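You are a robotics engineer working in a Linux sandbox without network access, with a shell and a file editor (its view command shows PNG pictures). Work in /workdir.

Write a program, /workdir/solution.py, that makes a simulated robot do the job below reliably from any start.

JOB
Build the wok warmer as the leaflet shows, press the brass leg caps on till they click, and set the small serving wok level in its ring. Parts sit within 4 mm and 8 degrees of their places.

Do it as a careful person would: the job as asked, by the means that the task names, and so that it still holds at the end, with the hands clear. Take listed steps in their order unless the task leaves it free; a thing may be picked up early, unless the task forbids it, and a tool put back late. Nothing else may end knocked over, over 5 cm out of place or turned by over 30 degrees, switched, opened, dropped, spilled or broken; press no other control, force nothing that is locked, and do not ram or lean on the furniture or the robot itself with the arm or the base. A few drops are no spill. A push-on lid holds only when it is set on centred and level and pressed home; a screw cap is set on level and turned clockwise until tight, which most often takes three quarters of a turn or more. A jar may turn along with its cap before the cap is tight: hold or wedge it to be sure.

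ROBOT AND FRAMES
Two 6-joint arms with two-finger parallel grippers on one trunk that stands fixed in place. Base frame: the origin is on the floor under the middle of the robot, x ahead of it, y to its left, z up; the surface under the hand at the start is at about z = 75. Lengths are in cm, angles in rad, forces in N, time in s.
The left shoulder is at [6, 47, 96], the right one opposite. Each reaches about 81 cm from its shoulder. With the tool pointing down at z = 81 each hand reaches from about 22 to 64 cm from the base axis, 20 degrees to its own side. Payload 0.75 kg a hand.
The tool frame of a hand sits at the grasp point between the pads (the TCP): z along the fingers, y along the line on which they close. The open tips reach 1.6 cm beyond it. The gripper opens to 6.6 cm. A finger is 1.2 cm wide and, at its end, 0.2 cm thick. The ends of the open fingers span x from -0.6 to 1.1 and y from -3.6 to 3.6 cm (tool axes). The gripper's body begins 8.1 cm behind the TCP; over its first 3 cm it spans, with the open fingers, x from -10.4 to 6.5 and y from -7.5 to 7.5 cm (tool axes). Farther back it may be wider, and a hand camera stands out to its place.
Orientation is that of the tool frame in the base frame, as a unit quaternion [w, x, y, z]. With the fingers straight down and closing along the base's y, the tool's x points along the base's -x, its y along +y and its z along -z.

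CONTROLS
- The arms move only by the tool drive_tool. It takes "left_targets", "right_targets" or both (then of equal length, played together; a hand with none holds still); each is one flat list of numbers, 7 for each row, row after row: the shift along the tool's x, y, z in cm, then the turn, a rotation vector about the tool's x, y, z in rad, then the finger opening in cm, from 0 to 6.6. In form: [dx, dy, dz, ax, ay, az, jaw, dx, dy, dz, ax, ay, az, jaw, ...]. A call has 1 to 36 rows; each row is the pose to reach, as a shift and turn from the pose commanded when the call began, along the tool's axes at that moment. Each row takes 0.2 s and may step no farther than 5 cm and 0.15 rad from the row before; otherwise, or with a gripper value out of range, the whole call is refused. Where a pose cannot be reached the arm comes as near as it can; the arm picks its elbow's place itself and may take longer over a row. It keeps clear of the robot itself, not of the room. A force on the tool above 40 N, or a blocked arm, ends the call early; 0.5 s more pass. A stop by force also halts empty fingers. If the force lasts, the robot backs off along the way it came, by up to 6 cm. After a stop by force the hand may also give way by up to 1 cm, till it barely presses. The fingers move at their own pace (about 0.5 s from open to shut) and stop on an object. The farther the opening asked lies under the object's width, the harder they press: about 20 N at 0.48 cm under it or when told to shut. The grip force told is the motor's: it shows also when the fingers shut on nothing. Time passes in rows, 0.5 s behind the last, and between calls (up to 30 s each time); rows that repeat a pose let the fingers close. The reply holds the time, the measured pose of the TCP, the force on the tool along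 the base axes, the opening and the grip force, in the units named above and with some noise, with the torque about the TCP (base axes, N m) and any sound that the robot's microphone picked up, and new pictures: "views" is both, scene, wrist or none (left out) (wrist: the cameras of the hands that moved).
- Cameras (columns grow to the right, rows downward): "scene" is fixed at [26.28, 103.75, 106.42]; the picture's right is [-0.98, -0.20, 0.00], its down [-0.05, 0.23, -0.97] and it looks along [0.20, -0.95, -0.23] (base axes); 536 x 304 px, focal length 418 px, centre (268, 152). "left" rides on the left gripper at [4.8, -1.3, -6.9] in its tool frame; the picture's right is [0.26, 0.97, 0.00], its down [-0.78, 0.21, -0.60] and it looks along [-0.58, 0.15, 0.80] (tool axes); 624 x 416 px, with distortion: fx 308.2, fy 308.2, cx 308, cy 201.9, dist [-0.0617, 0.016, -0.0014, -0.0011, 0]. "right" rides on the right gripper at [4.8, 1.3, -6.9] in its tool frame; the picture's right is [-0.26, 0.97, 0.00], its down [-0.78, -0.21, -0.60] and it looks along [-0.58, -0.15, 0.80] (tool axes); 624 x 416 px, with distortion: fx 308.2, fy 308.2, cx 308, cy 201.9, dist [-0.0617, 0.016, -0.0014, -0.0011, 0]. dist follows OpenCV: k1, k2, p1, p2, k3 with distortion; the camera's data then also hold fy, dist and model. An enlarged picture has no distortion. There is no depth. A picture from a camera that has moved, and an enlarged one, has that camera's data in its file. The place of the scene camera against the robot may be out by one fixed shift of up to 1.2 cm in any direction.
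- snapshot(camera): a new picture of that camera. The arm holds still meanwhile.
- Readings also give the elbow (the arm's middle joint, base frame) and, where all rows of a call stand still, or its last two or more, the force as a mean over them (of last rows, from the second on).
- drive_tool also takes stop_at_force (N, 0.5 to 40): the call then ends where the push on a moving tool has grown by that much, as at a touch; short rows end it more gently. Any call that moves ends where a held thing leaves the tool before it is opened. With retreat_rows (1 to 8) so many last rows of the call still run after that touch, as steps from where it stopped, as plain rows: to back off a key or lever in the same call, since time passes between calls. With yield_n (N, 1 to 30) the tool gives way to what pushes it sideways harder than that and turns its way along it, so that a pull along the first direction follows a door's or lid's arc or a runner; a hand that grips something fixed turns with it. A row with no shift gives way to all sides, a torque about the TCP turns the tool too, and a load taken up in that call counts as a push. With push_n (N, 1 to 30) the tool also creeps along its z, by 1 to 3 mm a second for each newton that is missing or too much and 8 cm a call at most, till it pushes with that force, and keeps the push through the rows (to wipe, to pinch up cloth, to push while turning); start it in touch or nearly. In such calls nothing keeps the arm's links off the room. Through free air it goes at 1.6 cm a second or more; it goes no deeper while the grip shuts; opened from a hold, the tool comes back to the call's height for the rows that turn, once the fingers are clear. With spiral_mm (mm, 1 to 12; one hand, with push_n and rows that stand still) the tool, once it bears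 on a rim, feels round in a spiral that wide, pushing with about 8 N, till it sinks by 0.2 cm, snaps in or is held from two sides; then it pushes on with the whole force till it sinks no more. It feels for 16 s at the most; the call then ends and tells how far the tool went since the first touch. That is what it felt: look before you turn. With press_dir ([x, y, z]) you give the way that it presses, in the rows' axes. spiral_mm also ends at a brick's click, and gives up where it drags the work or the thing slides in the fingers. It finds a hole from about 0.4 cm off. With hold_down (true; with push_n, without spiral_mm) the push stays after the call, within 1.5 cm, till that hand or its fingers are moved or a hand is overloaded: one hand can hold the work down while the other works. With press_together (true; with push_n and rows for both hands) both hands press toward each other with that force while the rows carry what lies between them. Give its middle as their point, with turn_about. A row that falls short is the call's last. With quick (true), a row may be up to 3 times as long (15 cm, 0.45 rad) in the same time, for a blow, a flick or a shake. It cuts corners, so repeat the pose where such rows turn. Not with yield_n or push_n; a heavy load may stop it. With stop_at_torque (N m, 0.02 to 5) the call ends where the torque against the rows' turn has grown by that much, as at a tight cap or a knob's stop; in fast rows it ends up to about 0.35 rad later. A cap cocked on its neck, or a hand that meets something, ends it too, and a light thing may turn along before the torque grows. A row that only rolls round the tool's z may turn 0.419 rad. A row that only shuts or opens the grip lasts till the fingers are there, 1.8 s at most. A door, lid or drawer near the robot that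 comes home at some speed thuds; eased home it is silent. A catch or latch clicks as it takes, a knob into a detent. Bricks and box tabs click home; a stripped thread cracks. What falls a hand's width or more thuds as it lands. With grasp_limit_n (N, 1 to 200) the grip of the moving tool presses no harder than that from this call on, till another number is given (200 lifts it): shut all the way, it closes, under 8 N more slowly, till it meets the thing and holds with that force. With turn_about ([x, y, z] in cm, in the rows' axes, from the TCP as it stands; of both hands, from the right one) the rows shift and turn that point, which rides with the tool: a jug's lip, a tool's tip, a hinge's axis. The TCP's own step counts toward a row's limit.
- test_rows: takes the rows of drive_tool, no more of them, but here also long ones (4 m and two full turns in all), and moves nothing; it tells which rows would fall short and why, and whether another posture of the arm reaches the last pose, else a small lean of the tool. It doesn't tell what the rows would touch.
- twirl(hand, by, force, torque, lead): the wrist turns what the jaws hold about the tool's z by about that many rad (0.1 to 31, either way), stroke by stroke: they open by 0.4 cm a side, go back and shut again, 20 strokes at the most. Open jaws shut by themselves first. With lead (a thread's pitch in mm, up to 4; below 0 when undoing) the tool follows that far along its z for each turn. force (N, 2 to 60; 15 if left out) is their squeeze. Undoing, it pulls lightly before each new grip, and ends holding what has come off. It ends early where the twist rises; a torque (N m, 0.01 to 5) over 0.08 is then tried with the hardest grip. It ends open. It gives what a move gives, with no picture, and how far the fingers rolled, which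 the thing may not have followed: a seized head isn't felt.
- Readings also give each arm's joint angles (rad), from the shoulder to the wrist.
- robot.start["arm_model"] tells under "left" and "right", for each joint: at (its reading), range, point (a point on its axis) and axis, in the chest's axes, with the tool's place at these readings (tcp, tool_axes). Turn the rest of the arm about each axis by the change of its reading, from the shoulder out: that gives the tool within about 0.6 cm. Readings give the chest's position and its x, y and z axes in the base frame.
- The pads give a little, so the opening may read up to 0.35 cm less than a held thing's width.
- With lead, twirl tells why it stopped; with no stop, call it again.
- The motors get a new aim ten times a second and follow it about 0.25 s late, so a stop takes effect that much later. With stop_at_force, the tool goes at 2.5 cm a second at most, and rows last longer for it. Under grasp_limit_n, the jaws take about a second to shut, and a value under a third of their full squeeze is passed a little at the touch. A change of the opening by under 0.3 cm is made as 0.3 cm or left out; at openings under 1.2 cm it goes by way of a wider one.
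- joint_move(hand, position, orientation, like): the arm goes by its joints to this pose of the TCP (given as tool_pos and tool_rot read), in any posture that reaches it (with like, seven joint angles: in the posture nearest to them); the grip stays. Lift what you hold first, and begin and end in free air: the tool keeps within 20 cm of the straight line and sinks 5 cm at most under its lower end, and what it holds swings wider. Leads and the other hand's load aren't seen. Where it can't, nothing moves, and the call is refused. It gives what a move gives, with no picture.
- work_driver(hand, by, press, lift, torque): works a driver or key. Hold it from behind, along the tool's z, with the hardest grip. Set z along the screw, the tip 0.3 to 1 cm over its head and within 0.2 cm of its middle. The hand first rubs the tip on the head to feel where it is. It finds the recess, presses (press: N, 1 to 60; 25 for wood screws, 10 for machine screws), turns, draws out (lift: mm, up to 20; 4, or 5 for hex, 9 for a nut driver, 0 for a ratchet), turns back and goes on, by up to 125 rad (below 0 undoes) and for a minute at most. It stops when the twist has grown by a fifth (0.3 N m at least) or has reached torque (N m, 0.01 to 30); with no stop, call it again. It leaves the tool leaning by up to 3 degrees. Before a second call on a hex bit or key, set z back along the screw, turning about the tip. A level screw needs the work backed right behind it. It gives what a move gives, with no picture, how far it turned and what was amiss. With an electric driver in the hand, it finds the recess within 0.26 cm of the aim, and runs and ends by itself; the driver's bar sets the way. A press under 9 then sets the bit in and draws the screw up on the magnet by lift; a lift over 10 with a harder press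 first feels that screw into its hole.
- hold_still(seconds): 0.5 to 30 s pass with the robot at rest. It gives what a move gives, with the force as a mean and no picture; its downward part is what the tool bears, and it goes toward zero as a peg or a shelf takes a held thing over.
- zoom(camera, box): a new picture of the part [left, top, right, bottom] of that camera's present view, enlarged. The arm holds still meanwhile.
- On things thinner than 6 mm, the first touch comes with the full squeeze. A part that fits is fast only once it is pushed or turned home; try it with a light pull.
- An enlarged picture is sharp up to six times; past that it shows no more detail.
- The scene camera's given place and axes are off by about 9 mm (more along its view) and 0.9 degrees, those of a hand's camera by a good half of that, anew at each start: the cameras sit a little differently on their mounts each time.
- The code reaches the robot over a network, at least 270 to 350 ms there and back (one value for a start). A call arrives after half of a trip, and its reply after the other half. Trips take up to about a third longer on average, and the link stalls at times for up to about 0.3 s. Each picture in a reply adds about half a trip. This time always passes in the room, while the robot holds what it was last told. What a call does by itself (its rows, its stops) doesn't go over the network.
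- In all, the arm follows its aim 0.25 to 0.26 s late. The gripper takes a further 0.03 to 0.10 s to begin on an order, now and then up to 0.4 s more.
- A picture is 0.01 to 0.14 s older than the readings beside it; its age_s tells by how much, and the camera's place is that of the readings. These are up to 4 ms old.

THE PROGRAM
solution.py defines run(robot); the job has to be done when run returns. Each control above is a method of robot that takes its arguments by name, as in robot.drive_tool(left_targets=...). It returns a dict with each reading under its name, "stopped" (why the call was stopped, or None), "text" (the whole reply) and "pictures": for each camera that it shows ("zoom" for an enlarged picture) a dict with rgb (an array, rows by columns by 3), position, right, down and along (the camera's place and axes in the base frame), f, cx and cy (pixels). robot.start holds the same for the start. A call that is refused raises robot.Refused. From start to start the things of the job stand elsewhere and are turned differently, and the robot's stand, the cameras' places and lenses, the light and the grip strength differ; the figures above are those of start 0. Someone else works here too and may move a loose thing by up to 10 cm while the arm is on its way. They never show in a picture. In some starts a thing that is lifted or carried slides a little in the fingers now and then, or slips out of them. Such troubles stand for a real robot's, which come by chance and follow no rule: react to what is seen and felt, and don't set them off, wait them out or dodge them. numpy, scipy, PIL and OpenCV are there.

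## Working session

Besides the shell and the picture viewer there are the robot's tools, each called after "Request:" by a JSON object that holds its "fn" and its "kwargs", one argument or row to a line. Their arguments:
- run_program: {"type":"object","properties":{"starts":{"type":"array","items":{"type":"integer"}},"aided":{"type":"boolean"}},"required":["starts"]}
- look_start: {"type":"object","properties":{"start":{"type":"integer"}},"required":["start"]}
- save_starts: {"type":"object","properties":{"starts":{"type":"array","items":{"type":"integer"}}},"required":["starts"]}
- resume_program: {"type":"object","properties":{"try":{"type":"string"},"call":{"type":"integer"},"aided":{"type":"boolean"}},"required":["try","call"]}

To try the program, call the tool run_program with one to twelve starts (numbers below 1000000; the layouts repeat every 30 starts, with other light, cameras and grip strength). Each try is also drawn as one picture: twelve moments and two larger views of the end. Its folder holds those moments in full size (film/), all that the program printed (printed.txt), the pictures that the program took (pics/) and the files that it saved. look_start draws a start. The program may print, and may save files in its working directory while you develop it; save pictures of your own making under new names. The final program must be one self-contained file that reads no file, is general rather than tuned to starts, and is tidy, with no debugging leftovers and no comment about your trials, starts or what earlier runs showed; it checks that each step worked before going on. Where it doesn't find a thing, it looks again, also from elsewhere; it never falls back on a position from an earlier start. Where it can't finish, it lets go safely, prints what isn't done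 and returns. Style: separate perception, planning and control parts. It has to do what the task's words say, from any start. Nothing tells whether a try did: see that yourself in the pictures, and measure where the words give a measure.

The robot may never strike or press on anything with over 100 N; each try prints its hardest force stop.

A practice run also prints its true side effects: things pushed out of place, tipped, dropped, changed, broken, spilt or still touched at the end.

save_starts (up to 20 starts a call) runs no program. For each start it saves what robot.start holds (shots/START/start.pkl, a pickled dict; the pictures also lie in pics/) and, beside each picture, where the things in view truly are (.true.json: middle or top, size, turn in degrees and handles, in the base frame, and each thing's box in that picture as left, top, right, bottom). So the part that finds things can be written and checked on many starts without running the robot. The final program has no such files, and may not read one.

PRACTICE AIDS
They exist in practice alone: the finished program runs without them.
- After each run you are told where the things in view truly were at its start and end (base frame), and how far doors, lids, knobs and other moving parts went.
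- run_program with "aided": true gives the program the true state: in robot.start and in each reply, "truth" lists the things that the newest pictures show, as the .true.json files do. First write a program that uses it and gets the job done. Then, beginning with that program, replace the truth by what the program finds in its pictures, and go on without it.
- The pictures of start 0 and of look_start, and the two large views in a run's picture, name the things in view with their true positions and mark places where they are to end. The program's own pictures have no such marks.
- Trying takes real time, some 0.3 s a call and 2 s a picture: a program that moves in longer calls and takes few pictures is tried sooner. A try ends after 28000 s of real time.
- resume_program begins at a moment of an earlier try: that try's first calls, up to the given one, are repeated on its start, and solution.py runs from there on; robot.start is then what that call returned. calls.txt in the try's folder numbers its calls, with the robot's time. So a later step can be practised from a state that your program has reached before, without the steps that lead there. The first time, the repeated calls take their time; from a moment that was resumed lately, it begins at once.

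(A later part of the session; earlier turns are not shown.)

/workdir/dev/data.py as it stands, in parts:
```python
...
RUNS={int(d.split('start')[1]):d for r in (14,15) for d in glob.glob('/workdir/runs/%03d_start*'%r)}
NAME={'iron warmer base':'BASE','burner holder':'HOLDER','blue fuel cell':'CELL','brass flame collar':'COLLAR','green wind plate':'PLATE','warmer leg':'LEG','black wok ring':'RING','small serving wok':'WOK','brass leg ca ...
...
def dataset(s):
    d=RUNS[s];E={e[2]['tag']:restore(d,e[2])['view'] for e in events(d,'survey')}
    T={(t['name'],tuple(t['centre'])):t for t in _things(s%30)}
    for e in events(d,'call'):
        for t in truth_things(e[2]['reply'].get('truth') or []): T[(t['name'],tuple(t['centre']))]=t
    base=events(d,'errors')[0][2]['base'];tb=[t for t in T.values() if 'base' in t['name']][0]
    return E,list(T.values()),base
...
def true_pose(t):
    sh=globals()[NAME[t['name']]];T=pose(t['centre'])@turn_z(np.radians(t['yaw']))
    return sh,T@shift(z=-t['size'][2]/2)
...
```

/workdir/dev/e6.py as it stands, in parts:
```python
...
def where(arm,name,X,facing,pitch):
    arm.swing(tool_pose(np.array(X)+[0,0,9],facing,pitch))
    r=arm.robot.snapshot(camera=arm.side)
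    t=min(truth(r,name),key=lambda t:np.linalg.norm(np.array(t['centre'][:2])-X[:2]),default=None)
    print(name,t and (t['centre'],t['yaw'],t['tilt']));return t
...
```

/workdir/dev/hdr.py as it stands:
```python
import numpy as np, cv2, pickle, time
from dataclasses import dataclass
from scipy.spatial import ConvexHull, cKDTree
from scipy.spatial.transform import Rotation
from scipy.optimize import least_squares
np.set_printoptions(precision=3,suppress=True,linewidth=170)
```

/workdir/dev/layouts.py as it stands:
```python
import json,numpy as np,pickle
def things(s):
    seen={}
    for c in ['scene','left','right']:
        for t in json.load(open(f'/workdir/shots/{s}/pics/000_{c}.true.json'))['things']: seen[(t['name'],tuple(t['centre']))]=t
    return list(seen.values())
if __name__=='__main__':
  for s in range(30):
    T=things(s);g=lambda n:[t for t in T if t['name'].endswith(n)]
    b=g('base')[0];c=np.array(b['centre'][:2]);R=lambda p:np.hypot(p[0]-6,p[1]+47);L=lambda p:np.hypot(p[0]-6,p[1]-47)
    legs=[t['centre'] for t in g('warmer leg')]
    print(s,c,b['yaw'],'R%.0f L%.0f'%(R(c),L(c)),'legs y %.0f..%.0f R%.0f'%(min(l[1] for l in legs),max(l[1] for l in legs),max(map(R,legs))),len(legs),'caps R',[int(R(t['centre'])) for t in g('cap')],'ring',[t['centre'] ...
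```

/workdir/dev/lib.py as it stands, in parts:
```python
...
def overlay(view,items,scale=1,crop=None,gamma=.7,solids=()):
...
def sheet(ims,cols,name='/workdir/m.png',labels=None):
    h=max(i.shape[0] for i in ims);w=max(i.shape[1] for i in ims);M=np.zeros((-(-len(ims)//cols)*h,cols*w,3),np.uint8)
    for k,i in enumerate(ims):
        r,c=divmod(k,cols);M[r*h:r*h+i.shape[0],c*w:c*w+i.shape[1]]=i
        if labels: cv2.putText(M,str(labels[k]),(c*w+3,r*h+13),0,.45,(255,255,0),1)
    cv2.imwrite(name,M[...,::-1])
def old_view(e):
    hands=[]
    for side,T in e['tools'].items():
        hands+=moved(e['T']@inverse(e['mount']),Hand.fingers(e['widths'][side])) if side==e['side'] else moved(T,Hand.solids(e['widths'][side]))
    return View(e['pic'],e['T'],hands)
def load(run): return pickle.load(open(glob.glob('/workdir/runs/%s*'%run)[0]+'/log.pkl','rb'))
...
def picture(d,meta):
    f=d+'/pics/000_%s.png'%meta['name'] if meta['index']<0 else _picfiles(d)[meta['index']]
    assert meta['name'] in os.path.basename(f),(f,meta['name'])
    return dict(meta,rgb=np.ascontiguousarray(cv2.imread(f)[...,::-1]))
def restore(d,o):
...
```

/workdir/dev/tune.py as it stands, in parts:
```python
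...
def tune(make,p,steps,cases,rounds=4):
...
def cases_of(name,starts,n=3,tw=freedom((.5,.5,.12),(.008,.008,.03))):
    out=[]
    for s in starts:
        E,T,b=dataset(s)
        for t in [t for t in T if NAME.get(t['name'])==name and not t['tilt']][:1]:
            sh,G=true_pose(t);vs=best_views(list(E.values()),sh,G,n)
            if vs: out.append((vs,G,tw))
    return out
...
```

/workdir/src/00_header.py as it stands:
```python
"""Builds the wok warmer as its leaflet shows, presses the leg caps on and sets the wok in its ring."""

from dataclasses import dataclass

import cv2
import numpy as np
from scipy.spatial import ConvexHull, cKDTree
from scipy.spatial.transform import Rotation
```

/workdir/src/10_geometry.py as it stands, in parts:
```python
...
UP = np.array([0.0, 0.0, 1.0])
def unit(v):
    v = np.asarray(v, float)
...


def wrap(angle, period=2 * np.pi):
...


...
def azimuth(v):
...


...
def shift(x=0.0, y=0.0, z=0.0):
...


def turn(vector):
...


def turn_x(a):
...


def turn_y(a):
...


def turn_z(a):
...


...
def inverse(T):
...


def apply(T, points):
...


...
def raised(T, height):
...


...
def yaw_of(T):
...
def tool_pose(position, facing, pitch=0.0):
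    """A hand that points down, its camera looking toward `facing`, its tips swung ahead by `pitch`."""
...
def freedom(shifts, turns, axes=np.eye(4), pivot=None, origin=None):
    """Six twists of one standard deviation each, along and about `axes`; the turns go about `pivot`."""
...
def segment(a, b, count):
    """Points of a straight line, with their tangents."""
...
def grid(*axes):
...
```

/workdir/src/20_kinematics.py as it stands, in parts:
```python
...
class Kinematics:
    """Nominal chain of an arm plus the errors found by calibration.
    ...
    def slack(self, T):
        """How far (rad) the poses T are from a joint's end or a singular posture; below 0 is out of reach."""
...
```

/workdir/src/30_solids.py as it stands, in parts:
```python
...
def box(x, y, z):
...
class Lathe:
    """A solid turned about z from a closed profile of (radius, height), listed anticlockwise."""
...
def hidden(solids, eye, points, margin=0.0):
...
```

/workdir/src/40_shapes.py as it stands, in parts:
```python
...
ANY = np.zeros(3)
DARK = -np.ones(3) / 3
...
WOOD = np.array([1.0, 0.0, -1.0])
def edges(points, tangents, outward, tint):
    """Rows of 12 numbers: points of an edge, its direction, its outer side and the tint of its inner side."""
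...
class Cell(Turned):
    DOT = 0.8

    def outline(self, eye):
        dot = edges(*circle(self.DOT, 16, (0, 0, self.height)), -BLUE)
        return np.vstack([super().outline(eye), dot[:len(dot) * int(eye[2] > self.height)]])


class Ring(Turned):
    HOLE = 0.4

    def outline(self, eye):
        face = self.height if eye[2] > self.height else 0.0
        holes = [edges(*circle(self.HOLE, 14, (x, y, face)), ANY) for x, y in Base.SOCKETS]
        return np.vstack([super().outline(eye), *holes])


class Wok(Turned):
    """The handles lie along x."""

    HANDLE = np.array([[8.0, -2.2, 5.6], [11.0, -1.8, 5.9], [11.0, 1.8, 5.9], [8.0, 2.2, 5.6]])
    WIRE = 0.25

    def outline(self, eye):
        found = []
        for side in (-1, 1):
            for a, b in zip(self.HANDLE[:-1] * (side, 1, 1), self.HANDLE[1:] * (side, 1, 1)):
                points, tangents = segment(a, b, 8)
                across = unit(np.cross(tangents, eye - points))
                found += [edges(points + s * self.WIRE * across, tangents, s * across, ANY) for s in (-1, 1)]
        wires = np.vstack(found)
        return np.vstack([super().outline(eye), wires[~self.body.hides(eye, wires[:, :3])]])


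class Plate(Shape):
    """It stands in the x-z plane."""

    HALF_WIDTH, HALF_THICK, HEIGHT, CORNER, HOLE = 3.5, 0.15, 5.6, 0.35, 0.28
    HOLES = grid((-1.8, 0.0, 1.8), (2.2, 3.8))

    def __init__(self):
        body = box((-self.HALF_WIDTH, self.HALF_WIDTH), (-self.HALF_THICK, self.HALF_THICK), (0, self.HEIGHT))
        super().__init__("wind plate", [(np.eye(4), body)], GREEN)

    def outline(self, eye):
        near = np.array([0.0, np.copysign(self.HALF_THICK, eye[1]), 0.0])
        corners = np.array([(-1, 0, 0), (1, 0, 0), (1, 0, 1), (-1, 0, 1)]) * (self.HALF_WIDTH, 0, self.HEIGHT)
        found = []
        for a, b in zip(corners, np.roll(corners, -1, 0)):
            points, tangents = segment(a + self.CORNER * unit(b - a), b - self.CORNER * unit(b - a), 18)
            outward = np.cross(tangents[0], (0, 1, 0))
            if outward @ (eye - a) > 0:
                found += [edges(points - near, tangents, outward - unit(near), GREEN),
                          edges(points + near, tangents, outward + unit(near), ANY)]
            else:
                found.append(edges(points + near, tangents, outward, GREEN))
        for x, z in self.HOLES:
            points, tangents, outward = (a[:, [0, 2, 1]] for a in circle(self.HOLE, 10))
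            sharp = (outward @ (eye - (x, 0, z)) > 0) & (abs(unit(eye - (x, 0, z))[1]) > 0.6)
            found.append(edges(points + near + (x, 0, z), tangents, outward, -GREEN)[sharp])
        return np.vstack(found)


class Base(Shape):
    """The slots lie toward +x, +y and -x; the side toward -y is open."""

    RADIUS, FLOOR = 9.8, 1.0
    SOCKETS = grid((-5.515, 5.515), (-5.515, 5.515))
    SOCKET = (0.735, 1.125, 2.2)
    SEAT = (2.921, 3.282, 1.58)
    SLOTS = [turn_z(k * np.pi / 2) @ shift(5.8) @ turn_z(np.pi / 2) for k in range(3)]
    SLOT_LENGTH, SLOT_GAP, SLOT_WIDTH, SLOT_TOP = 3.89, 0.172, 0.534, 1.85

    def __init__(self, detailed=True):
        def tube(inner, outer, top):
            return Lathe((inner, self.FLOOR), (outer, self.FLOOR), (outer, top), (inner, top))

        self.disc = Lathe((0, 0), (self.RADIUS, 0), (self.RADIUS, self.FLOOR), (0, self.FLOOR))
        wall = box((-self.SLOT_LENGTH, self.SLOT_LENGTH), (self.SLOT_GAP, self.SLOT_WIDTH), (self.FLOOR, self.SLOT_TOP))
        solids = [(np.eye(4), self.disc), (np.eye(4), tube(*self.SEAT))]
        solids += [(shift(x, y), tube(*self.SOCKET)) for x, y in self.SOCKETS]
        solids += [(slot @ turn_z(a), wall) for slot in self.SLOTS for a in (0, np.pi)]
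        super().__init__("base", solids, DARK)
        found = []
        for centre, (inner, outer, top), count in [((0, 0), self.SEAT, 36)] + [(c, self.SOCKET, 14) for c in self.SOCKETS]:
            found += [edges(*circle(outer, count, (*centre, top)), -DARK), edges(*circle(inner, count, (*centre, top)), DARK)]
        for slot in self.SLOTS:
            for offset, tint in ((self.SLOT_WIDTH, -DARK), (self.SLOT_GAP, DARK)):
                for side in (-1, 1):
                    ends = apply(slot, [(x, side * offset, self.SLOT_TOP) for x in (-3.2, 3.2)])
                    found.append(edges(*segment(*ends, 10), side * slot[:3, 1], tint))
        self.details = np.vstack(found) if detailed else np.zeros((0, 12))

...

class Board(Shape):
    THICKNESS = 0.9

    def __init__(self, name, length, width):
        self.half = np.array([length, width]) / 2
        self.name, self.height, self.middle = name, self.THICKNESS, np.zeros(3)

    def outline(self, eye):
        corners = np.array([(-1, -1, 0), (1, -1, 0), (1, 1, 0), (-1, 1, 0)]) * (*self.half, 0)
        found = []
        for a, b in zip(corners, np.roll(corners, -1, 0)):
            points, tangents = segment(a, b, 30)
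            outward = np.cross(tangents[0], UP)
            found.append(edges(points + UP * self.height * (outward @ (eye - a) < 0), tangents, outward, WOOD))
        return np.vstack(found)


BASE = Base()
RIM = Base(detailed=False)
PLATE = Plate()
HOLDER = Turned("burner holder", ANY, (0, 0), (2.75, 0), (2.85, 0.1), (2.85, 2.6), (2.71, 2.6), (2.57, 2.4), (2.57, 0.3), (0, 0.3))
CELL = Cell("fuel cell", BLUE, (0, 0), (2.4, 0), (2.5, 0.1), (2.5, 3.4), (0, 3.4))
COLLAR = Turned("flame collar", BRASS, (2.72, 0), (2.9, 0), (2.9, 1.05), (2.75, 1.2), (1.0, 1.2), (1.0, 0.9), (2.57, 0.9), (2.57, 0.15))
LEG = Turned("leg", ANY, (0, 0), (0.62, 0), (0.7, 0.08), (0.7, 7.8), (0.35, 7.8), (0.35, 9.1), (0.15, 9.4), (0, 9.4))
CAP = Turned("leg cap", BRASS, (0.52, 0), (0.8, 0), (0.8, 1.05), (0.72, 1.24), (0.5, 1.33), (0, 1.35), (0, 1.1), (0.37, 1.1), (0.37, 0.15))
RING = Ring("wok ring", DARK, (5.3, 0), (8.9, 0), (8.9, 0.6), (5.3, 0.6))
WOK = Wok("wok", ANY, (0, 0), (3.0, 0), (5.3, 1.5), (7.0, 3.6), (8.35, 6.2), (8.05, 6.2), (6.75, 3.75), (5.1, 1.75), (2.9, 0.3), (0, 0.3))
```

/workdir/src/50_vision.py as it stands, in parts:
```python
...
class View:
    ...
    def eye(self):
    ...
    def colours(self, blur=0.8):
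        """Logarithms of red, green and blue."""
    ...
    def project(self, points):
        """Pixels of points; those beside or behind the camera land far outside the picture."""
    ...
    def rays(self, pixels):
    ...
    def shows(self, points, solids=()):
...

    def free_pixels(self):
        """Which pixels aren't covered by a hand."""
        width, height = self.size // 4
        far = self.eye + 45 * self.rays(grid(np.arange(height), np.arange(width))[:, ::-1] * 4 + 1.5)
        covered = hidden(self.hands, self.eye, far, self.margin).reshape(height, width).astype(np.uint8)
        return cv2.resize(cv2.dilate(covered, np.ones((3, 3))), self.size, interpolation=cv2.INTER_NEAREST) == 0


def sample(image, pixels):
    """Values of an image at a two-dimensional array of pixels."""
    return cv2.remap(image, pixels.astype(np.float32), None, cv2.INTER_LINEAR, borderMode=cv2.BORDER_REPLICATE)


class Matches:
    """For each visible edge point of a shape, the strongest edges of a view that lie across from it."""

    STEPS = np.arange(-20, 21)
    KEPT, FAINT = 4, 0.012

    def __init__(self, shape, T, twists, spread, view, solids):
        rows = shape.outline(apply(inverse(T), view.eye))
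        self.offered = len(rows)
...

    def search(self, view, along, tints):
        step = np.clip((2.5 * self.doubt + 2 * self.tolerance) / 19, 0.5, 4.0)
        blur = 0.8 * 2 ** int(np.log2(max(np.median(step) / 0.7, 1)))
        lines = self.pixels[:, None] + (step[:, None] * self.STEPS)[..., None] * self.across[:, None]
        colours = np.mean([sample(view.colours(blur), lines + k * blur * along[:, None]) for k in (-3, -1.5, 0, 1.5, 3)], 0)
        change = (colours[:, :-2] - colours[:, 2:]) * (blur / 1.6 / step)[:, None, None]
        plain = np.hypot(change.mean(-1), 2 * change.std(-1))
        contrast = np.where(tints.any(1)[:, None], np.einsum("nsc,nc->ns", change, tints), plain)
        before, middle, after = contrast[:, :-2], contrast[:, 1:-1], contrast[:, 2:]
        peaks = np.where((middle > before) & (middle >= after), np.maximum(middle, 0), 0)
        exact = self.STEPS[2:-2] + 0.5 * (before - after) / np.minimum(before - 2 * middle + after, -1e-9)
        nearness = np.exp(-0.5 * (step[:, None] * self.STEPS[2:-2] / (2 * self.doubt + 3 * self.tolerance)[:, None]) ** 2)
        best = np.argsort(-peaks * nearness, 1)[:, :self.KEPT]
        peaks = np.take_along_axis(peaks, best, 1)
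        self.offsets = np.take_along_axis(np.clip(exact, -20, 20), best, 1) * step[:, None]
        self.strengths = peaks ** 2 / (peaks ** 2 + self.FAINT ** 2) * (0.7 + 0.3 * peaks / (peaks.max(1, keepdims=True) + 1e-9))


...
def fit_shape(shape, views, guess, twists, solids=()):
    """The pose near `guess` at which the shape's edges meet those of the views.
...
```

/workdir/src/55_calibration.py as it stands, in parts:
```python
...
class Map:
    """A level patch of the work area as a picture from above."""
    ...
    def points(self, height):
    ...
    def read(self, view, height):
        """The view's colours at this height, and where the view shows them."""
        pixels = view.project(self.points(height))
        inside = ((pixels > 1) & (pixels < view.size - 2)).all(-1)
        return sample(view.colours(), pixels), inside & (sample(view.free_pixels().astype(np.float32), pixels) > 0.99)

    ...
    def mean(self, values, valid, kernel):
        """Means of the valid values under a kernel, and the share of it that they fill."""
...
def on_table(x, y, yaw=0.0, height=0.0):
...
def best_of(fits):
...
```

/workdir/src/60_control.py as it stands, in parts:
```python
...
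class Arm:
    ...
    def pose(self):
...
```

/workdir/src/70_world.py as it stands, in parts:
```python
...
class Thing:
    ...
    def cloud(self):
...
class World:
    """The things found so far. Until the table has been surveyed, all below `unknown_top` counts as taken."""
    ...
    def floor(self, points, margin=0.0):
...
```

```bash
cd /workdir/dev; cat > tune2.py <<'EOF'
from tune import *
V,G=pickle.load(open('shape_plate.pkl','rb'))
def plate(p):
    Plate.HOLES=grid((-p[0],0,p[0]),(p[1],p[2]));Plate.HOLE=p[3];return PLATE
tune(plate,[2,2.1,3.7,.28],[.05,.05,.05,.02],[(V,G,freedom(.1,.02))],3)
L=load('012');W=[old_view(L[i]) for i in (6,7,9,10)]
t=[t for t in _things(19) if 'serving wok' in t['name'] and 'board' not in t['name']][0] if 0 else [t for t in __import__('layouts').things(19) if t['name']=='small serving wok'][0]
G=true_pose(t)[1]
def wok(p):
    Wok.HANDLE=np.array([[8.0,-p[0],p[1]],[p[2],-p[3],p[4]],[p[2],p[3],p[4]],[8.0,p[0],p[1]]]);Wok.WIRE=p[5]
    return Wok('wok',ANY,(0,0),(3.0,0),(5.3,1.5),(7.0,3.6),(p[6],p[7]),(p[8],p[7]),(6.75,3.75),(5.1,1.75),(2.9,.3),(0,.3))
cs=cases_of('WOK',[0,1,6,9,25,27],2,freedom((.5,.5,.03),(.005,.005,.03)))+[(W[:2],G,freedom((.3,.3,.03),(.005,.005,.03)))]
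p,cs=tune(wok,[2.2,5.6,11,1.8,5.9,.25,8.35,6.2,8.05],[.15,.15,.1,.15,.15,.03,.05,.1,.05],cs,3)
sh=wok(p);f=cs[-1][1];up=[restore('',{})]
T=L[9]['tools']['left']@inverse(L[8]['tools']['left'])@f
g=best_of([fit_shape(sh,W[2:],T@shift(z=6)@turn([a,b,0])@shift(z=-6),freedom(1.5,.15)) for a in (-.5,0,.5) for b in (-.5,0,.5)]);print(P(g.pose),g.support)
sheet([overlay(W[0],[(sh,f)],crop=540),overlay(W[3],[(sh,g.pose)],crop=540),overlay(cs[0][0][-1],[(sh,cs[0][1])],crop=540)],3)
EOF
time python tune2.py
```

```text
0 [2.   2.1  3.7  0.28] support 0.335 dz [0.05]
1 [2.001 2.    3.6   0.288] support 0.376 dz [0.03]
2 [1.997 1.998 3.607 0.303] support 0.392 dz [0.01]
[2.003 2.001 3.607 0.312]
0 [ 2.2   5.6  11.    1.8   5.9   0.25  8.35  6.2   8.05] support 0.433 dz [-0.11 -0.07 -0.13 -0.1  -0.05 -0.03 -0.01]
1 [ 2.136  5.596 10.959  1.778  5.934  0.224  8.291  6.116  8.052] support 0.469 dz [-0.09 -0.06 -0.11 -0.1  -0.04 -0.02 -0.07]
2 [ 2.103  5.557 10.91   1.729  6.007  0.209  8.221  6.081  8.047] support 0.495 dz [-0.04 -0.07 -0.12 -0.08 -0.04 -0.03 -0.06]
[ 2.104  5.49  10.858  1.687  6.033  0.199  8.172  6.07   8.045]
xyz [55.43 35.07 84.13] tilt 26.5 yaw -98.1 0.32934994486970776
real	0m15.872s
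user	0m16.350s
sys	0m0.092s
```

View /workdir/m.png

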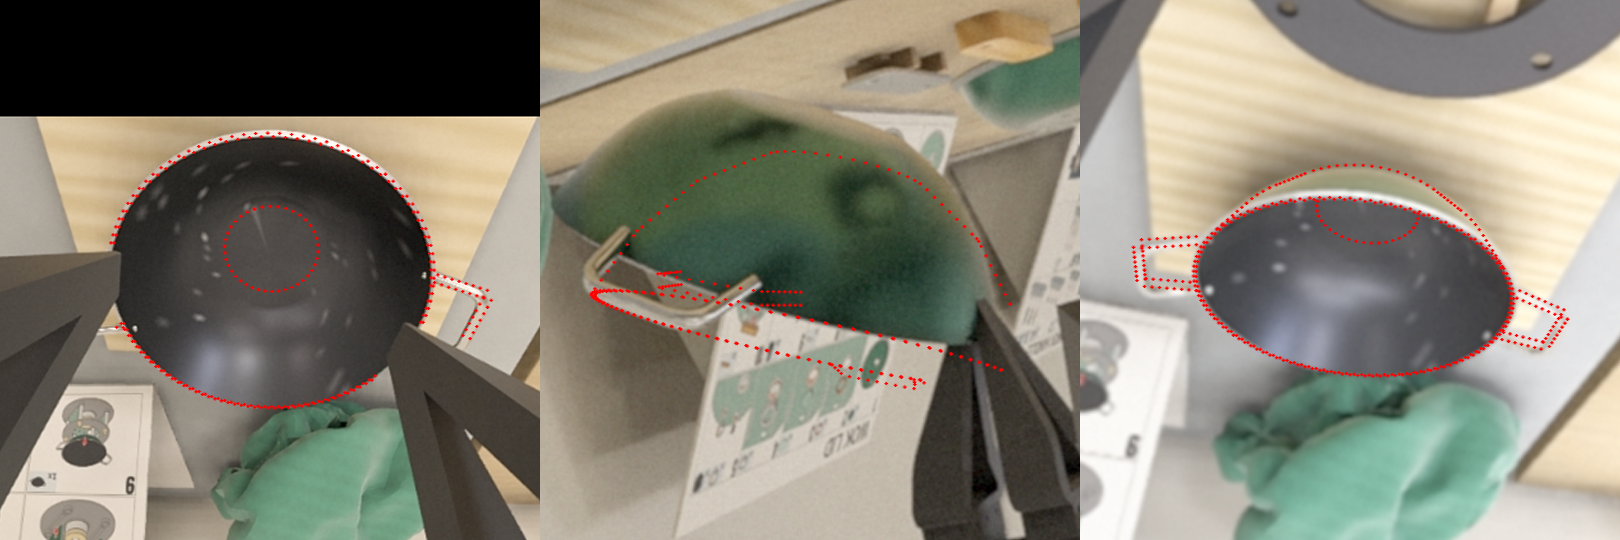

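```bash
cd /workdir/dev; cat > tune3.py <<'EOF'
from tune import *
L=load('012');W=[old_view(L[i]) for i in (6,7,9,10)]
G=true_pose([t for t in __import__('layouts').things(19) if t['name']=='small serving wok'][0])[1]
def wok(p):
    Wok.HANDLE=np.array([[7.7,-p[0],p[1]],[p[2]-p[3],-p[0],p[4]],[p[2],-p[0]+p[3],p[4]],[p[2],p[0]-p[3],p[4]],[p[2]-p[3],p[0],p[4]],[7.7,p[0],p[1]]]);Wok.WIRE=p[5]
    return Wok('wok',ANY,(0,0),(p[9],0),(p[10],1.5),(p[11],3.0),(p[12],4.5),(p[6],p[7]),(p[8],p[7]),(p[12]-.25,4.55),(p[11]-.2,3.1),(p[10]-.2,1.7),(p[9],.3),(0,.3))
p=[2.2,5.3,11.05,.5,6.,.22,8.3,6.1,8.0,3,5.3,6.7,7.7]
sh=wok(p);f=fit_shape(sh,W[:2],G,freedom((.3,.3,.03),(.005,.005,.03))).pose;print(P(G),P(f))
tool=L[9]['tools']['left'];T=tool@inverse(L[8]['tools']['left'])@f
piv=tool@shift(.35,0,.8)
g=best_of([fit_shape(sh,W[2:],piv@turn_x(a)@inverse(piv)@T,freedom(.3,.08,pivot=piv[:3,3],origin=T[:3,3])) for a in np.linspace(-.7,.7,15)]);print(P(g.pose),g.support)
cs=cases_of('WOK',[0,1,6,9,25,27],2,freedom((.5,.5,.1),(.005,.005,.03)))+[(W[:2],G,freedom((.3,.3,.03),(.005,.005,.03)))]+[(W[2:],g.pose,freedom(.1,.02))]*4
p,cs=tune(wok,p,[.12,.15,.08,.15,.12,.03,.04,.08,.04,.2,.15,.1,.08],cs,4);sh=wok(p)
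sheet([overlay(W[2],[(sh,cs[-1][1])],crop=540),overlay(W[3],[(sh,cs[-1][1])],crop=540),overlay(cs[0][0][0],[(sh,cs[0][1])],crop=540)],3)
print([round(np.degrees(wrap(yaw_of(c[1])-yaw_of(o[1]))),1) for c,o in zip(cs,cases_of('WOK',[0,1,6,9,25,27]))])
EOF
time python tune3.py
```

```text
xyz [59.7  33.6  75.85] tilt 0.0 yaw -94.0 xyz [59.48 33.52 75.8 ] tilt 0.1 yaw -95.3
xyz [55.62 34.47 81.75] tilt 29.6 yaw -93.2 0.38823518957632247
0 [ 2.2   5.3  11.05  0.5   6.    0.22  8.3   6.1   8.    3.    5.3   6.7   7.7 ] support 0.442 dz [-0.1  -0.04 -0.13 -0.09 -0.33 -0.24 -0.05  0.01]
1 [ 2.202  5.317 11.02   0.484  5.984  0.224  8.262  6.077  8.036  2.732  5.374  6.595  7.626] support 0.486 dz [-0.12 -0.36 -0.2  -0.14 -0.34 -0.25 -0.06  0.03]
2 [ 2.192  5.322 10.981  0.467  5.982  0.229  8.245  6.074  8.042  2.816  5.395  6.604  7.656] support 0.496 dz [-0.14 -0.33 -0.22 -0.15 -0.32 -0.25 -0.06  0.02]
3 [ 2.183  5.322 10.955  0.453  5.984  0.225  8.246  6.072  8.039  2.859  5.386  6.604  7.577] support 0.495 dz [-0.12 -0.32 -0.21 -0.14 -0.32 -0.23 -0.05  0.01]
[ 2.17   5.349 10.932  0.439  5.986  0.232  8.248  6.07   8.037  2.828  5.385  6.601  7.589]
[np.float64(-0.7), np.float64(0.3), np.float64(2.1), np.float64(0.0), np.float64(-1.5), np.float64(-1.4)]
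real	0m44.555s
user	0m46.460s
sys	0m0.093s
```

View /workdir/m.png

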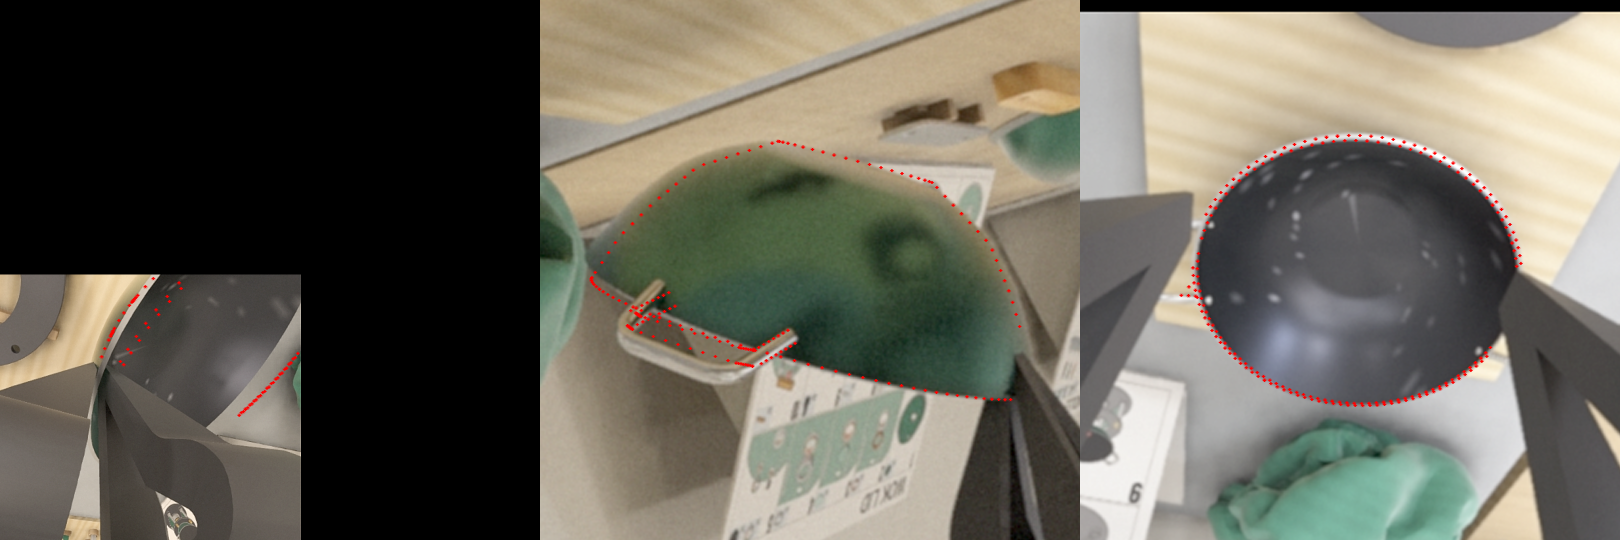

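```bash
cd /workdir/dev; cat > v4.py <<'EOF'
from data import *
E,T,b=dataset(25)
def rect(v,c,w,h,z,s=28):
    m=Map((c[0]-h,c[0]+h),(c[1]-w,c[1]+w),1/s);im=sample(v.rgb,v.project(m.points(z))).copy()
    for k in range(-int(h),int(h)+1): im[min(int((k+h)*s),len(im)-1),::4]=(255,0,0) if k==0 else (0,0,255)
    for k in range(-int(w),int(w)+1): im[::4,min(int((k+w)*s),im.shape[1]-1)]=(255,0,0) if k==0 else (0,0,255)
    return im
r=fit_shape(RING,[E['w0']],true_pose([t for t in T if 'ring' in t['name']][0])[1],freedom((.4,.4,.1),(.005,.005,.03))).pose
sheet([rect(E['w0'],r[:2,3],6,11,r[2,3],22),rect(E['b2'],(55.8,-14.5),6,9,77.1,27),rect(E['b1'],(55.8,-21.5),6,9,77.1,27)],3)
EOF
python v4.py
```

```text
(no output)
```

View /workdir/m.png

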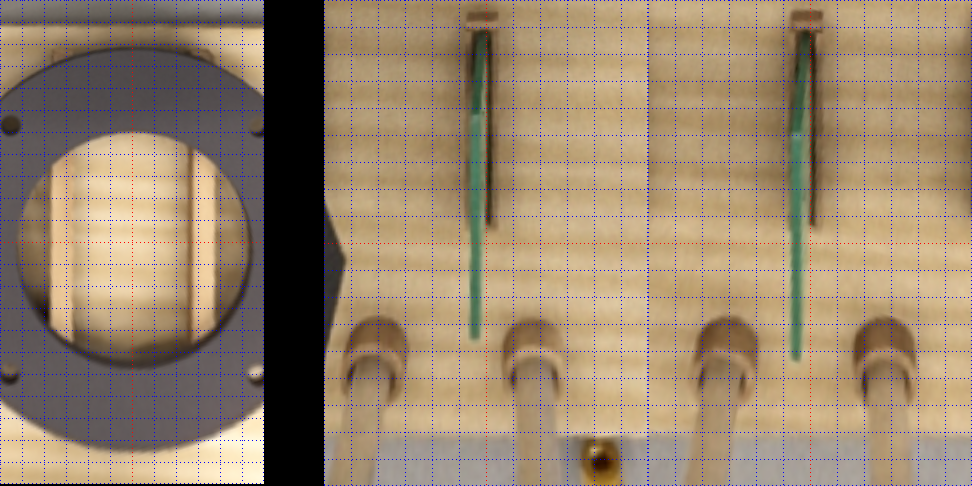

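```bash
cd /workdir; python - <<'EOF'
p='/workdir/src/40_shapes.py'
s=open(p).read()
s=s.replace("DOT = 0.8\n","DOT = 0.86\n").replace("HOLE = 0.4\n","HOLE = 0.42\n")
s=s.replace("3.5, 0.15, 5.6, 0.35, 0.28","3.5, 0.15, 5.6, 0.35, 0.3").replace("grid((-1.8, 0.0, 1.8), (2.2, 3.8))","grid((-2.0, 0.0, 2.0), (2.0, 3.6))")
s=s.replace('''    HANDLE = np.array([[8.0, -2.2, 5.6], [11.0, -1.8, 5.9], [11.0, 1.8, 5.9], [8.0, 2.2, 5.6]])
    WIRE = 0.25''','''    HANDLE = np.array([[7.7, -2.2, 5.3], [10.55, -2.2, 6.0], [11.05, -1.7, 6.0],
                       [11.05, 1.7, 6.0], [10.55, 2.2, 6.0], [7.7, 2.2, 5.3]])
    WIRE = 0.23''')
s=s.replace("points, tangents = segment(a, b, 8)","points, tangents = segment(a, b, int(np.linalg.norm(b - a) / 0.4))")
a=s.index('class Board(Shape)');b=s.index('BASE = Base()')
s=s[:a]+'''class Board(Shape):
    """A wooden board with racks on it; its length lies along x."""

    THICKNESS, RACK_TOP = 0.9, 2.1

    def __init__(self, name, length, width, racks):
        self.half = np.array([length, width]) / 2
        super().__init__(name, [(np.eye(4), box((-length / 2, length / 2), (-width / 2, width / 2), (0, self.THICKNESS)))]
                         + racks, WOOD)
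        on_edge = (np.abs(self.cloud[:, :2]) > self.half - 0.01).any(1)
        self.cloud = self.cloud[self.cloud[:, 2] > self.THICKNESS + np.where(on_edge, -0.01, 0.01)]

    def outline(self, eye):
        corners = np.array([(-1, -1, 0), (1, -1, 0), (1, 1, 0), (-1, 1, 0)]) * (*self.half, 0)
        found = []
        for a, b in zip(corners, np.roll(corners, -1, 0)):
            points, tangents = segment(a, b, 30)
            outward = np.cross(tangents[0], UP)
            found.append(edges(points + UP * self.THICKNESS * (outward @ (eye - a) < 0), tangents, outward, WOOD))
        return np.vstack(found)


def rack(half_length, half_width):
    return box((-half_length, half_length), (-half_width, half_width), (Board.THICKNESS, Board.RACK_TOP))


def tube(inner, outer, bottom, top):
    return Lathe((inner, bottom), (outer, bottom), (outer, top), (inner, top))


'''+s[b:]
s=s.replace('''        def tube(inner, outer, top):
            return Lathe((inner, self.FLOOR), (outer, self.FLOOR), (outer, top), (inner, top))

''','').replace("SOCKET = (0.735, 1.125, 2.2)","SOCKET = (0.735, 1.125, FLOOR, 2.2)").replace("SEAT = (2.921, 3.282, 1.58)","SEAT = (2.921, 3.282, FLOOR, 1.58)").replace("(inner, outer, top), count in","(inner, outer, _, top), count in")
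a=s.index('RING = Ring(')
s=s[:a]+'''RING = Ring("wok ring", DARK, (5.24, 0), (8.9, 0), (8.9, 0.6), (5.24, 0.6))
WOK = Wok("wok", ANY, (0, 0), (2.85, 0), (5.38, 1.5), (6.65, 3.0), (7.65, 4.5), (8.3, 6.1), (8.03, 6.1), (7.4, 4.55),
          (6.45, 3.1), (5.18, 1.7), (2.85, 0.3), (0, 0.3))

PLATE_RACKS = [shift(5, y, Board.THICKNESS) for y in (-7, 0, 7)]
LEG_RACKS = [shift(14, y, Board.THICKNESS) for y in (-9, -3, 3, 9)]
PARTS_BOARD = Board("parts board", 35, 27, [(shift(*T[:2, 3]), rack(4.0, 0.6)) for T in PLATE_RACKS]
                    + [(T, tube(0.78, 1.15, 0, Board.RACK_TOP - Board.THICKNESS)) for T in LEG_RACKS])
WOK_BOARD = Board("wok board", 39, 25, [(shift(-10, y), rack(8.9, 0.5)) for y in (-3.2, 3.2)])
'''
open(p,'w').write(s)

p='/workdir/src/50_vision.py'
s=open(p).read()
a=s.index('class Matches:');b=s.index('    def search(self, view, along, tints)')
s=s[:a]+'''class Outline:
    """The edge points of a shape at pose T that a view shows, and how they run in its picture."""

    def __init__(self, shape, T, view, solids=(), cropped=True):
        rows = shape.outline(apply(inverse(T), view.eye))
        self.offered = len(rows)
        if cropped:
            rows = rows[view.shows(apply(T, rows[:, :3]), solids)]
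        self.points, self.tints = apply(T, rows[:, :3]), rows[:, 9:]
        tangents, outward = rows[:, 3:6] @ T[:3, :3].T, rows[:, 6:9] @ T[:3, :3].T
        self.pixels = view.project(self.points)
        slopes = np.stack([view.project(self.points + 0.01 * axis) - self.pixels for axis in np.eye(3)], -1) / 0.01
        self.along = unit(np.einsum("nij,nj->ni", slopes, tangents))
        self.across = self.along[:, ::-1] * (1, -1)
        self.across *= np.where(np.einsum("ni,nij,nj->n", self.across, slopes, outward) < 0, -1, 1)[:, None]
        self.gradient = np.einsum("ni,nij->nj", self.across, slopes)


def contrast_of(change, tints):
    """How strongly changes of colour (points, samples, 3) speak for edges with these inner tints."""
    plain = np.hypot(change.mean(-1), 2 * change.std(-1))
    return np.where(tints.any(1)[:, None], np.einsum("nsc,nc->ns", change, tints), plain)


class Matches(Outline):
    """For each visible edge point of a shape, the strongest edges of a view that lie across from it."""

    STEPS = np.arange(-20, 21)
    KEPT, FAINT = 4, 0.012

    def __init__(self, shape, T, twists, spread, view, solids):
        super().__init__(shape, T, view, solids)
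        self.by_twist = np.hstack([self.gradient, np.cross(self.points - T[:3, 3], self.gradient)])
        self.jacobian = self.by_twist @ twists
        self.doubt = spread * np.linalg.norm(self.jacobian, axis=1)
        self.tolerance = np.maximum(0.7, 0.02 * np.linalg.norm(self.gradient, axis=1))
        self.offsets = self.strengths = np.zeros((0, self.KEPT))
        if len(self.points):
            self.search(view)

'''+s[b:]
s=s.replace("def search(self, view, along, tints):","def search(self, view):").replace("k * blur * along[:, None]","k * blur * self.along[:, None]")
s=s.replace('''        change = (colours[:, :-2] - colours[:, 2:]) * (blur / 1.6 / step)[:, None, None]
        plain = np.hypot(change.mean(-1), 2 * change.std(-1))
        contrast = np.where(tints.any(1)[:, None], np.einsum("nsc,nc->ns", change, tints), plain)
''','''        contrast = contrast_of((colours[:, :-2] - colours[:, 2:]) * (blur / 1.6 / step)[:, None, None], self.tints)
''')
open(p,'w').write(s)
EOF
cat > src/52_search.py <<'EOF'
# ----------------------------------------------------------------------------
# Perception: sweeping a shape over the table to find where it may lie
# ----------------------------------------------------------------------------

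def sweep(shape, resting, views, places, cell):
    """How well the views bear out the shape, lying as `resting` on each of the places; from 0 to about 1."""
    total, weight = np.zeros(len(places)), np.full(len(places), 0.6)
    tiles = np.unique(places[:, :2] // 10, axis=0, return_inverse=True)[1].ravel()
    for view in views:
        blur = max(1.3, 5 * cell)
        slopes = [cv2.Sobel(view.colours(blur), -1, *order, scale=-blur / 8) for order in ((1, 0), (0, 1))]
        centres = view.project(places + apply(resting, shape.middle))
        in_view = (np.abs(centres - view.size / 2) < view.size / 2 + 6 * shape.size).all(1)
        for tile in np.unique(tiles[in_view]):
            here = np.flatnonzero(tiles == tile)
            middle = places[here].mean(0)
            outline = Outline(shape, pose(middle) @ resting, view, cropped=False)
            some = slice(None, None, outline.offered // 36 + 1)
            pixels = view.project(outline.points[some, None] + (places[here] - middle))
            rightward, downward = (sample(slope, pixels) for slope in slopes)
            across, along = (contrast_of(rightward * way[some, None, :1] + downward * way[some, None, 1:], outline.tints[some])
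                             for way in (outline.across, outline.along))
            clear = (across - np.abs(along)) / (np.abs(across) + np.abs(along) + shape.faint)
            shown = view.is_free(pixels)
            nearness = 25 / max(np.linalg.norm(middle - view.eye), 20)
            total[here] += nearness * (clear * shown).mean(0)
            weight[here] += nearness * shown.mean(0)
    return total / weight


def peaks(places, scores, apart, count):
    """Indices of the best places that lie at least this far apart."""
    found, scores = [], scores.copy()
    while len(found) < count and scores.max() > 0:
        found.append(scores.argmax())
        scores[np.linalg.norm(places - places[found[-1]], axis=1) < apart] = 0
    return found
EOF
python - <<'EOF'
p='/workdir/src/50_vision.py'
s=open(p).read()
a=s.index('    def free_pixels');b=s.index('def sample(')
s=s[:a]+'''    @cached_property
    def free_cells(self):
        """For cells of 4 x 4 pixels, with a border round them, whether no hand covers them."""
        width, height = self.size // 4
        far = self.eye + 45 * self.rays(grid(np.arange(height), np.arange(width))[:, ::-1] * 4 + 1.5)
        covered = hidden(self.hands, self.eye, far, self.margin).reshape(height, width).astype(np.uint8)
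        return np.pad(cv2.dilate(covered, np.ones((3, 3))) == 0, 1)

    def is_free(self, pixels):
        cells = np.clip(pixels / 4 + 1, 0, self.size // 4 + 1).astype(int)
        return self.free_cells[cells[..., 1], cells[..., 0]]


'''+s[b:]
open(p,'w').write(s)
p='/workdir/src/55_calibration.py'
s=open(p).read()
s=s.replace("return sample(view.colours(), pixels), inside & (sample(view.free_pixels().astype(np.float32), pixels) > 0.99)","return sample(view.colours(), pixels), view.is_free(pixels)")
open(p,'w').write(s)
EOF
sed -i 's/^from dataclasses import dataclass$/from dataclasses import dataclass\nfrom functools import cached_property/' src/00_header.py dev/hdr.py
cat > dev/sw1.py <<'EOF'
from data import *
for s in map(int,sys.argv[1].split(',')):
    E,T,b=dataset(s);V=[E[k] for k in E if k[0]!='w'];y=b[1,3];t0=time.time()
    def run(sh,rest,pl,cell,V,faint,n,apart):
        sh.faint=faint;t=time.time();S=np.array([sweep(sh,r,V,pl,cell) for r in rest]);sc=S.max(0);I=peaks(pl,sc,apart,n+2)
        tr=np.array([t['centre'][:2] for t in T if t['name'].split()[-1]==sh.name.split()[-1] and (sh.name.split()[-1]!='board' or t['name'].endswith(sh.name))] or [[0,0]])
        print('%s %s'%(sh.name.split()[-1],' '.join('%.2f%s'%(sc[i],'*' if np.linalg.norm(tr-pl[i,:2],axis=1).min()<1.3 else '') for i in I)),'(%.1fs)'%(time.time()-t),end=' | ');return pose(pl[I[0]])@rest[S[:,I[0]].argmax()]
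    print(s,end=': ')
    B=run(PARTS_BOARD,[turn_z(a) for a in (-.06,0,.06)],grid(np.arange(40,58,.7),np.arange(y-40,y-15,.7),(75,)),.7,V,.05,1,5)
    B=fit_shape(PARTS_BOARD,V,B,freedom((.5,.5,.1),(.003,.003,.03))).pose
    w=World();w.boards=[Thing(PARTS_BOARD,B)]
    pl=grid(np.arange(23,69,.35),np.arange(B[1,3]-24,B[1,3]+20,.35),(0,));pl[:,2]=w.floor(pl)
    I=[np.eye(4)]
    run(HOLDER,I,pl,.35,V,.02,1,3);run(CELL,I,pl,.35,V,.1,1,3);run(COLLAR,I,pl,.35,V,.1,1,3);run(CAP,I,pl,.3,V,.1,4,1.5);run(LEG,I,pl,.3,V,.02,4,2);print()
EOF
cd dev; time python sw1.py 0,2,26
```

```text
0: board 0.40 0.15 0.14 (1.1s) | holder 0.38* 0.36 0.31 (1.4s) | cell 0.37* 0.08 0.06 (1.1s) | collar 0.33* 0.08 0.07 (1.3s) | cap 0.35* 0.34* 0.30* 0.29* 0.08 0.07 (1.1s) | leg 0.21* 0.17* 0.13* 0.11* 0.11 0.10 (1.2s) | 
2: board 0.36 0.15 0.12 (0.9s) | holder 0.41* 0.39 0.36 (1.4s) | cell 0.35* 0.07 0.05 (1.3s) | collar 0.23* 0.04 0.04 (1.5s) | cap 0.32* 0.30* 0.26 0.25* 0.08 0.07 (1.1s) | leg 0.19* 0.19 0.17* 0.14* 0.12 0.11 (1.3s) | 
26: board 0.32* 0.09 0.09 (0.9s) | holder 0.41 0.39 0.33* (1.4s) | cell 0.35* 0.06 0.04 (1.2s) | collar 0.29* 0.04 0.04 (1.3s) | cap 0.24* 0.24* 0.24* 0.17* 0.07 0.07 (1.1s) | leg 0.20* 0.15* 0.15* 0.14* 0.12 0.11 (1.2s) | 
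real	0m23.038s
user	0m25.401s
sys	0m0.280s
```

```bash
cd /workdir/dev; cat > reach.py <<'EOF'
from lib import *
from layouts import things
st=pickle.load(open('/workdir/shots/0/start.pkl','rb'));K=Kinematics('right',st)
def best(Ts): return K.slack(np.array(Ts)).max()
def slacks(B,board):
    out=[]
    pit=np.radians(np.arange(-70,71,10))
    picks=[min(max(K.slack(board@r@shift(z=4.6)@turn_z(d)@turn_y(np.pi-p)@shift(z=-1)) for d in (0,np.pi)) for r in PLATE_RACKS[:1]) for p in pit]
    out.append(min(max(min(pk,*[K.slack(raised(B@s@shift(z=5.6),h)@turn_z(d)@turn_y(np.pi-p)@shift(z=-1)) for h in (0,3)]) for p,pk in zip(pit,picks) for d in (0,np.pi)) for s in Base.SLOTS))
    def pin(z,p,c):
        X=apply(B,[*c,z]);return max(K.slack(tool_pose(X,azimuth(X-K.shoulder),q)@shift(z=-1)) for q in (0,p/2,p))
    out.append(min(pin(7.5,1.1,c) for c in Base.SOCKETS));out.append(min(pin(10.2,.85,c) for c in Base.SOCKETS))
    return out
if __name__=='__main__':
  ys=[]
  for s in range(30):
    pl=[t['centre'] for t in things(s) if 'plate' in t['name']];ys.append((np.mean(pl,0)[:2]-(5,0)).round(0).tolist()+[len(pl)])
  print(sorted(ys,key=lambda v:v[1]))
  for by in (-11,-16.5,-21.5,-26.5):
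    for x in (34.5,41,48):
        B=[on_table(x,by+13.5+10.5,np.radians(a)) for a in range(0,360,15)]
        S=np.array([slacks(b,on_table(47,by)) for b in B]);f=lambda v:''.join('.' if k<0 else str(min(int(k*20),9)) for k in v)
        print(by,x,'dist %.0f'%np.hypot(x-6,by+24+47),f(S[:,0]),f(S[:,1]),f(S[:,2]))
EOF
python reach.py
```

```text
[[47.0, -32.0, 3], [52.0, -32.0, 3], [51.0, -31.0, 3], [45.0, -27.0, 3], [51.0, -27.0, 3], [47.0, -26.0, 3], [47.0, -26.0, 3], [47.0, -26.0, 3], [47.0, -22.0, 3], [47.0, -22.0, 3], [47.0, -22.0, 3], [47.0, -22.0, 3], [46.0, -22.0, 3], [47.0, -22.0, 3], [47.0, -22.0, 3], [47.0, -22.0, 3], [47.0, -22.0, 3], [47.0, -22.0, 3], [47.0, -22.0, 3], [47.0, -21.0, 3], [49.0, -21.0, 3], [51.0, -21.0, 3], [45.0, -21.0, 3], [48.0, -21.0, 3], [49.0, -21.0, 2], [47.0, -16.0, 3], [52.0, -16.0, 3], [48.0, -16.0, 3], [47.0, -12.0, 3], [48.0, -11.0, 3]]
-11 34.5 dist 66 ........12.140.......... ........................ 031122031122031122031122
-11 41 dist 69 ........0...0........... ........................ ....1.....1.....1.....1.
-11 48 dist 73 ........................ ........................ ........................
-16.5 34.5 dist 62 .2.....2344554.....2.... 433454433454433454433454 000032000032000032000032
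-16.5 41 dist 65 .......144343........... ....1.....1.....1.....1. 333010333010333010333010
-16.5 48 dist 69 ........1..1............ ........................ ...11....11....11....11.
-21.5 34.5 dist 57 242...245556652...242... 454555454555454555454555 555555555555555555555555
-21.5 41 dist 61 12....12466532....12.... 444564444564444564444564 112443112443112443112443
-21.5 48 dist 65 .......223221........... ...0.....0.....0.....0.. 330112330112330112330112
-26.5 34.5 dist 53 666435666667776435666435 444444444444444444444444 666666666666666666666666
-26.5 41 dist 57 441..2467777641..2441..2 444554444554444554444554 777887777887777887777887
-26.5 48 dist 61 1.....1355532.....1..... 444554444554444554444554 002420002420002420002420
```

```bash
cd /workdir/dev; python - <<'EOF'
from data import *
for s in sorted(RUNS):
    E,T,b=dataset(s)
    pl=np.mean([t['centre'] for t in T if 'plate' in t['name']],0)[:2]-(5,0)
    v=E['a1'];xs=np.arange(18,30,.1);pr=sample(v.colours(),v.project(grid(xs,pl[1]+np.arange(-6,7,2.),(75,)).reshape(len(xs),-1,3))).mean(1)
    ch=pr[:,0]-pr[:,2];e=xs[np.argmax(ch[:-4]-ch[4:])+2]
    print(s,pl.round(1),'edge %.1f'%e,[(t['name'][-8:],(np.array(t['centre'][:2])-pl).round(1).tolist(),t.get('yaw')) for t in T if t['name'] not in NAME and 'board' not in t['name']])
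EOF
cat e5.py
```

```text
0 [ 47.5 -10.9] edge 24.8 []
1 [ 46.6 -21.3] edge 24.9 [(' t-shirt', [1.6, -31.6], -89.0)]
2 [ 46.8 -16.5] edge 24.9 [(' t-shirt', [1.4, -31.4], -89.0), (' t-shirt', [1.9, -30.8], -91.0), ('ea towel', [28.8, -13.9], None)]
6 [ 46.8 -21.5] edge 24.9 [(' t-shirt', [1.4, -31.4], -89.0), (' t-shirt', [1.9, -30.8], -91.0), ('ea towel', [28.8, -13.9], None)]
9 [ 46.8 -21.5] edge 25.8 [(' t-shirt', [1.4, -31.4], -89.0)]
11 [ 46.8 -26.5] edge 25.7 []
18 [ 51.8 -16.5] edge 29.1 [(' leaflet', [33.9, 23.9], -91.0), (' t-shirt', [1.4, -31.4], -89.0), (' t-shirt', [1.9, -30.7], -91.0)]
21 [ 46.8 -21.5] edge 25.2 []
25 [ 46.8 -21.5] edge 24.7 [(' t-shirt', [1.4, -31.4], -89.0), ('ea towel', [28.8, -13.8], None)]
26 [ 46.8 -21.5] edge 24.5 []
27 [ 46.8 -21.5] edge 24.5 [(' leaflet', [35.0, 22.8], -90.0), ('ea towel', [28.8, -13.8], None), (' t-shirt', [1.4, -31.4], -89.0)]
28 [ 51.8 -31.5] edge 29.6 []
def run(robot):
    try: body(robot)
    finally: save()
def body(robot):
    R=Arm(robot,'right');K=R.kin;L=Arm(robot,'left')
    rng=np.random.default_rng(0)
    L.swing(tool_pose([30,35,100],-0.5))
    T=tool_pose([38,2,93],0.9,0.5);R.swing(T);q0=K.joints(T)
    up=K.joints(raised(T,2.5))-q0
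    D=np.where(up<-1e-2,-1,1)*np.maximum(abs(up),[.02,.045,.03,.025,.025,.025])
    for name,n,hold in(('slow',6,1),('slow2',12,3)):
        for k in range(8):
            q=K.joints(pose(rng.uniform(-.2,.2,3))@T)
            R.send([q+D,q+D]+[q+D*(1-(i+1)/n) for i in range(n)],hold)
            log(name,q=R.q,aim=q)
    for k in range(8):
        R.send([q0+D,q0+D]+[q0+D*(1-(i+1)/6) for i in range(6)],1);log('same',q=R.q,aim=q0)
    for k in range(8):
        q=K.joints(pose(rng.uniform(-.2,.2,3))@T);sg=rng.choice([-1,1],6)*[1,1,1,1,1,1];sg[2]=-sg[1]
        R.send([q+sg*(-1)**i*np.array([4,16,10,5,5,4])*1e-3*a for i,a in enumerate(np.linspace(2.5,.8,14))],1)
        log('dither',q=R.q,aim=q)
    for step in(.15,.4):
        R.send([q0+D,q0+D]+[q0+D*(1-(i+1)/4) for i in range(4)],1)
        for k in range(10):
            q=K.joints(raised(T,-step*k));R.send([q],0);log('descent%g'%step,q=R.q,aim=q)
    for k in range(6):
        R.send([q],0);log('rest',q=R.q,aim=q)
    for ax in range(2):
        for k in range(12):
            e=np.zeros(3);e[ax]=.05;T=pose(e)@T
            q=K.joints(raised(T,-3.6));R.send([q],0);log('side%d'%ax,q=R.q,aim=q)
```

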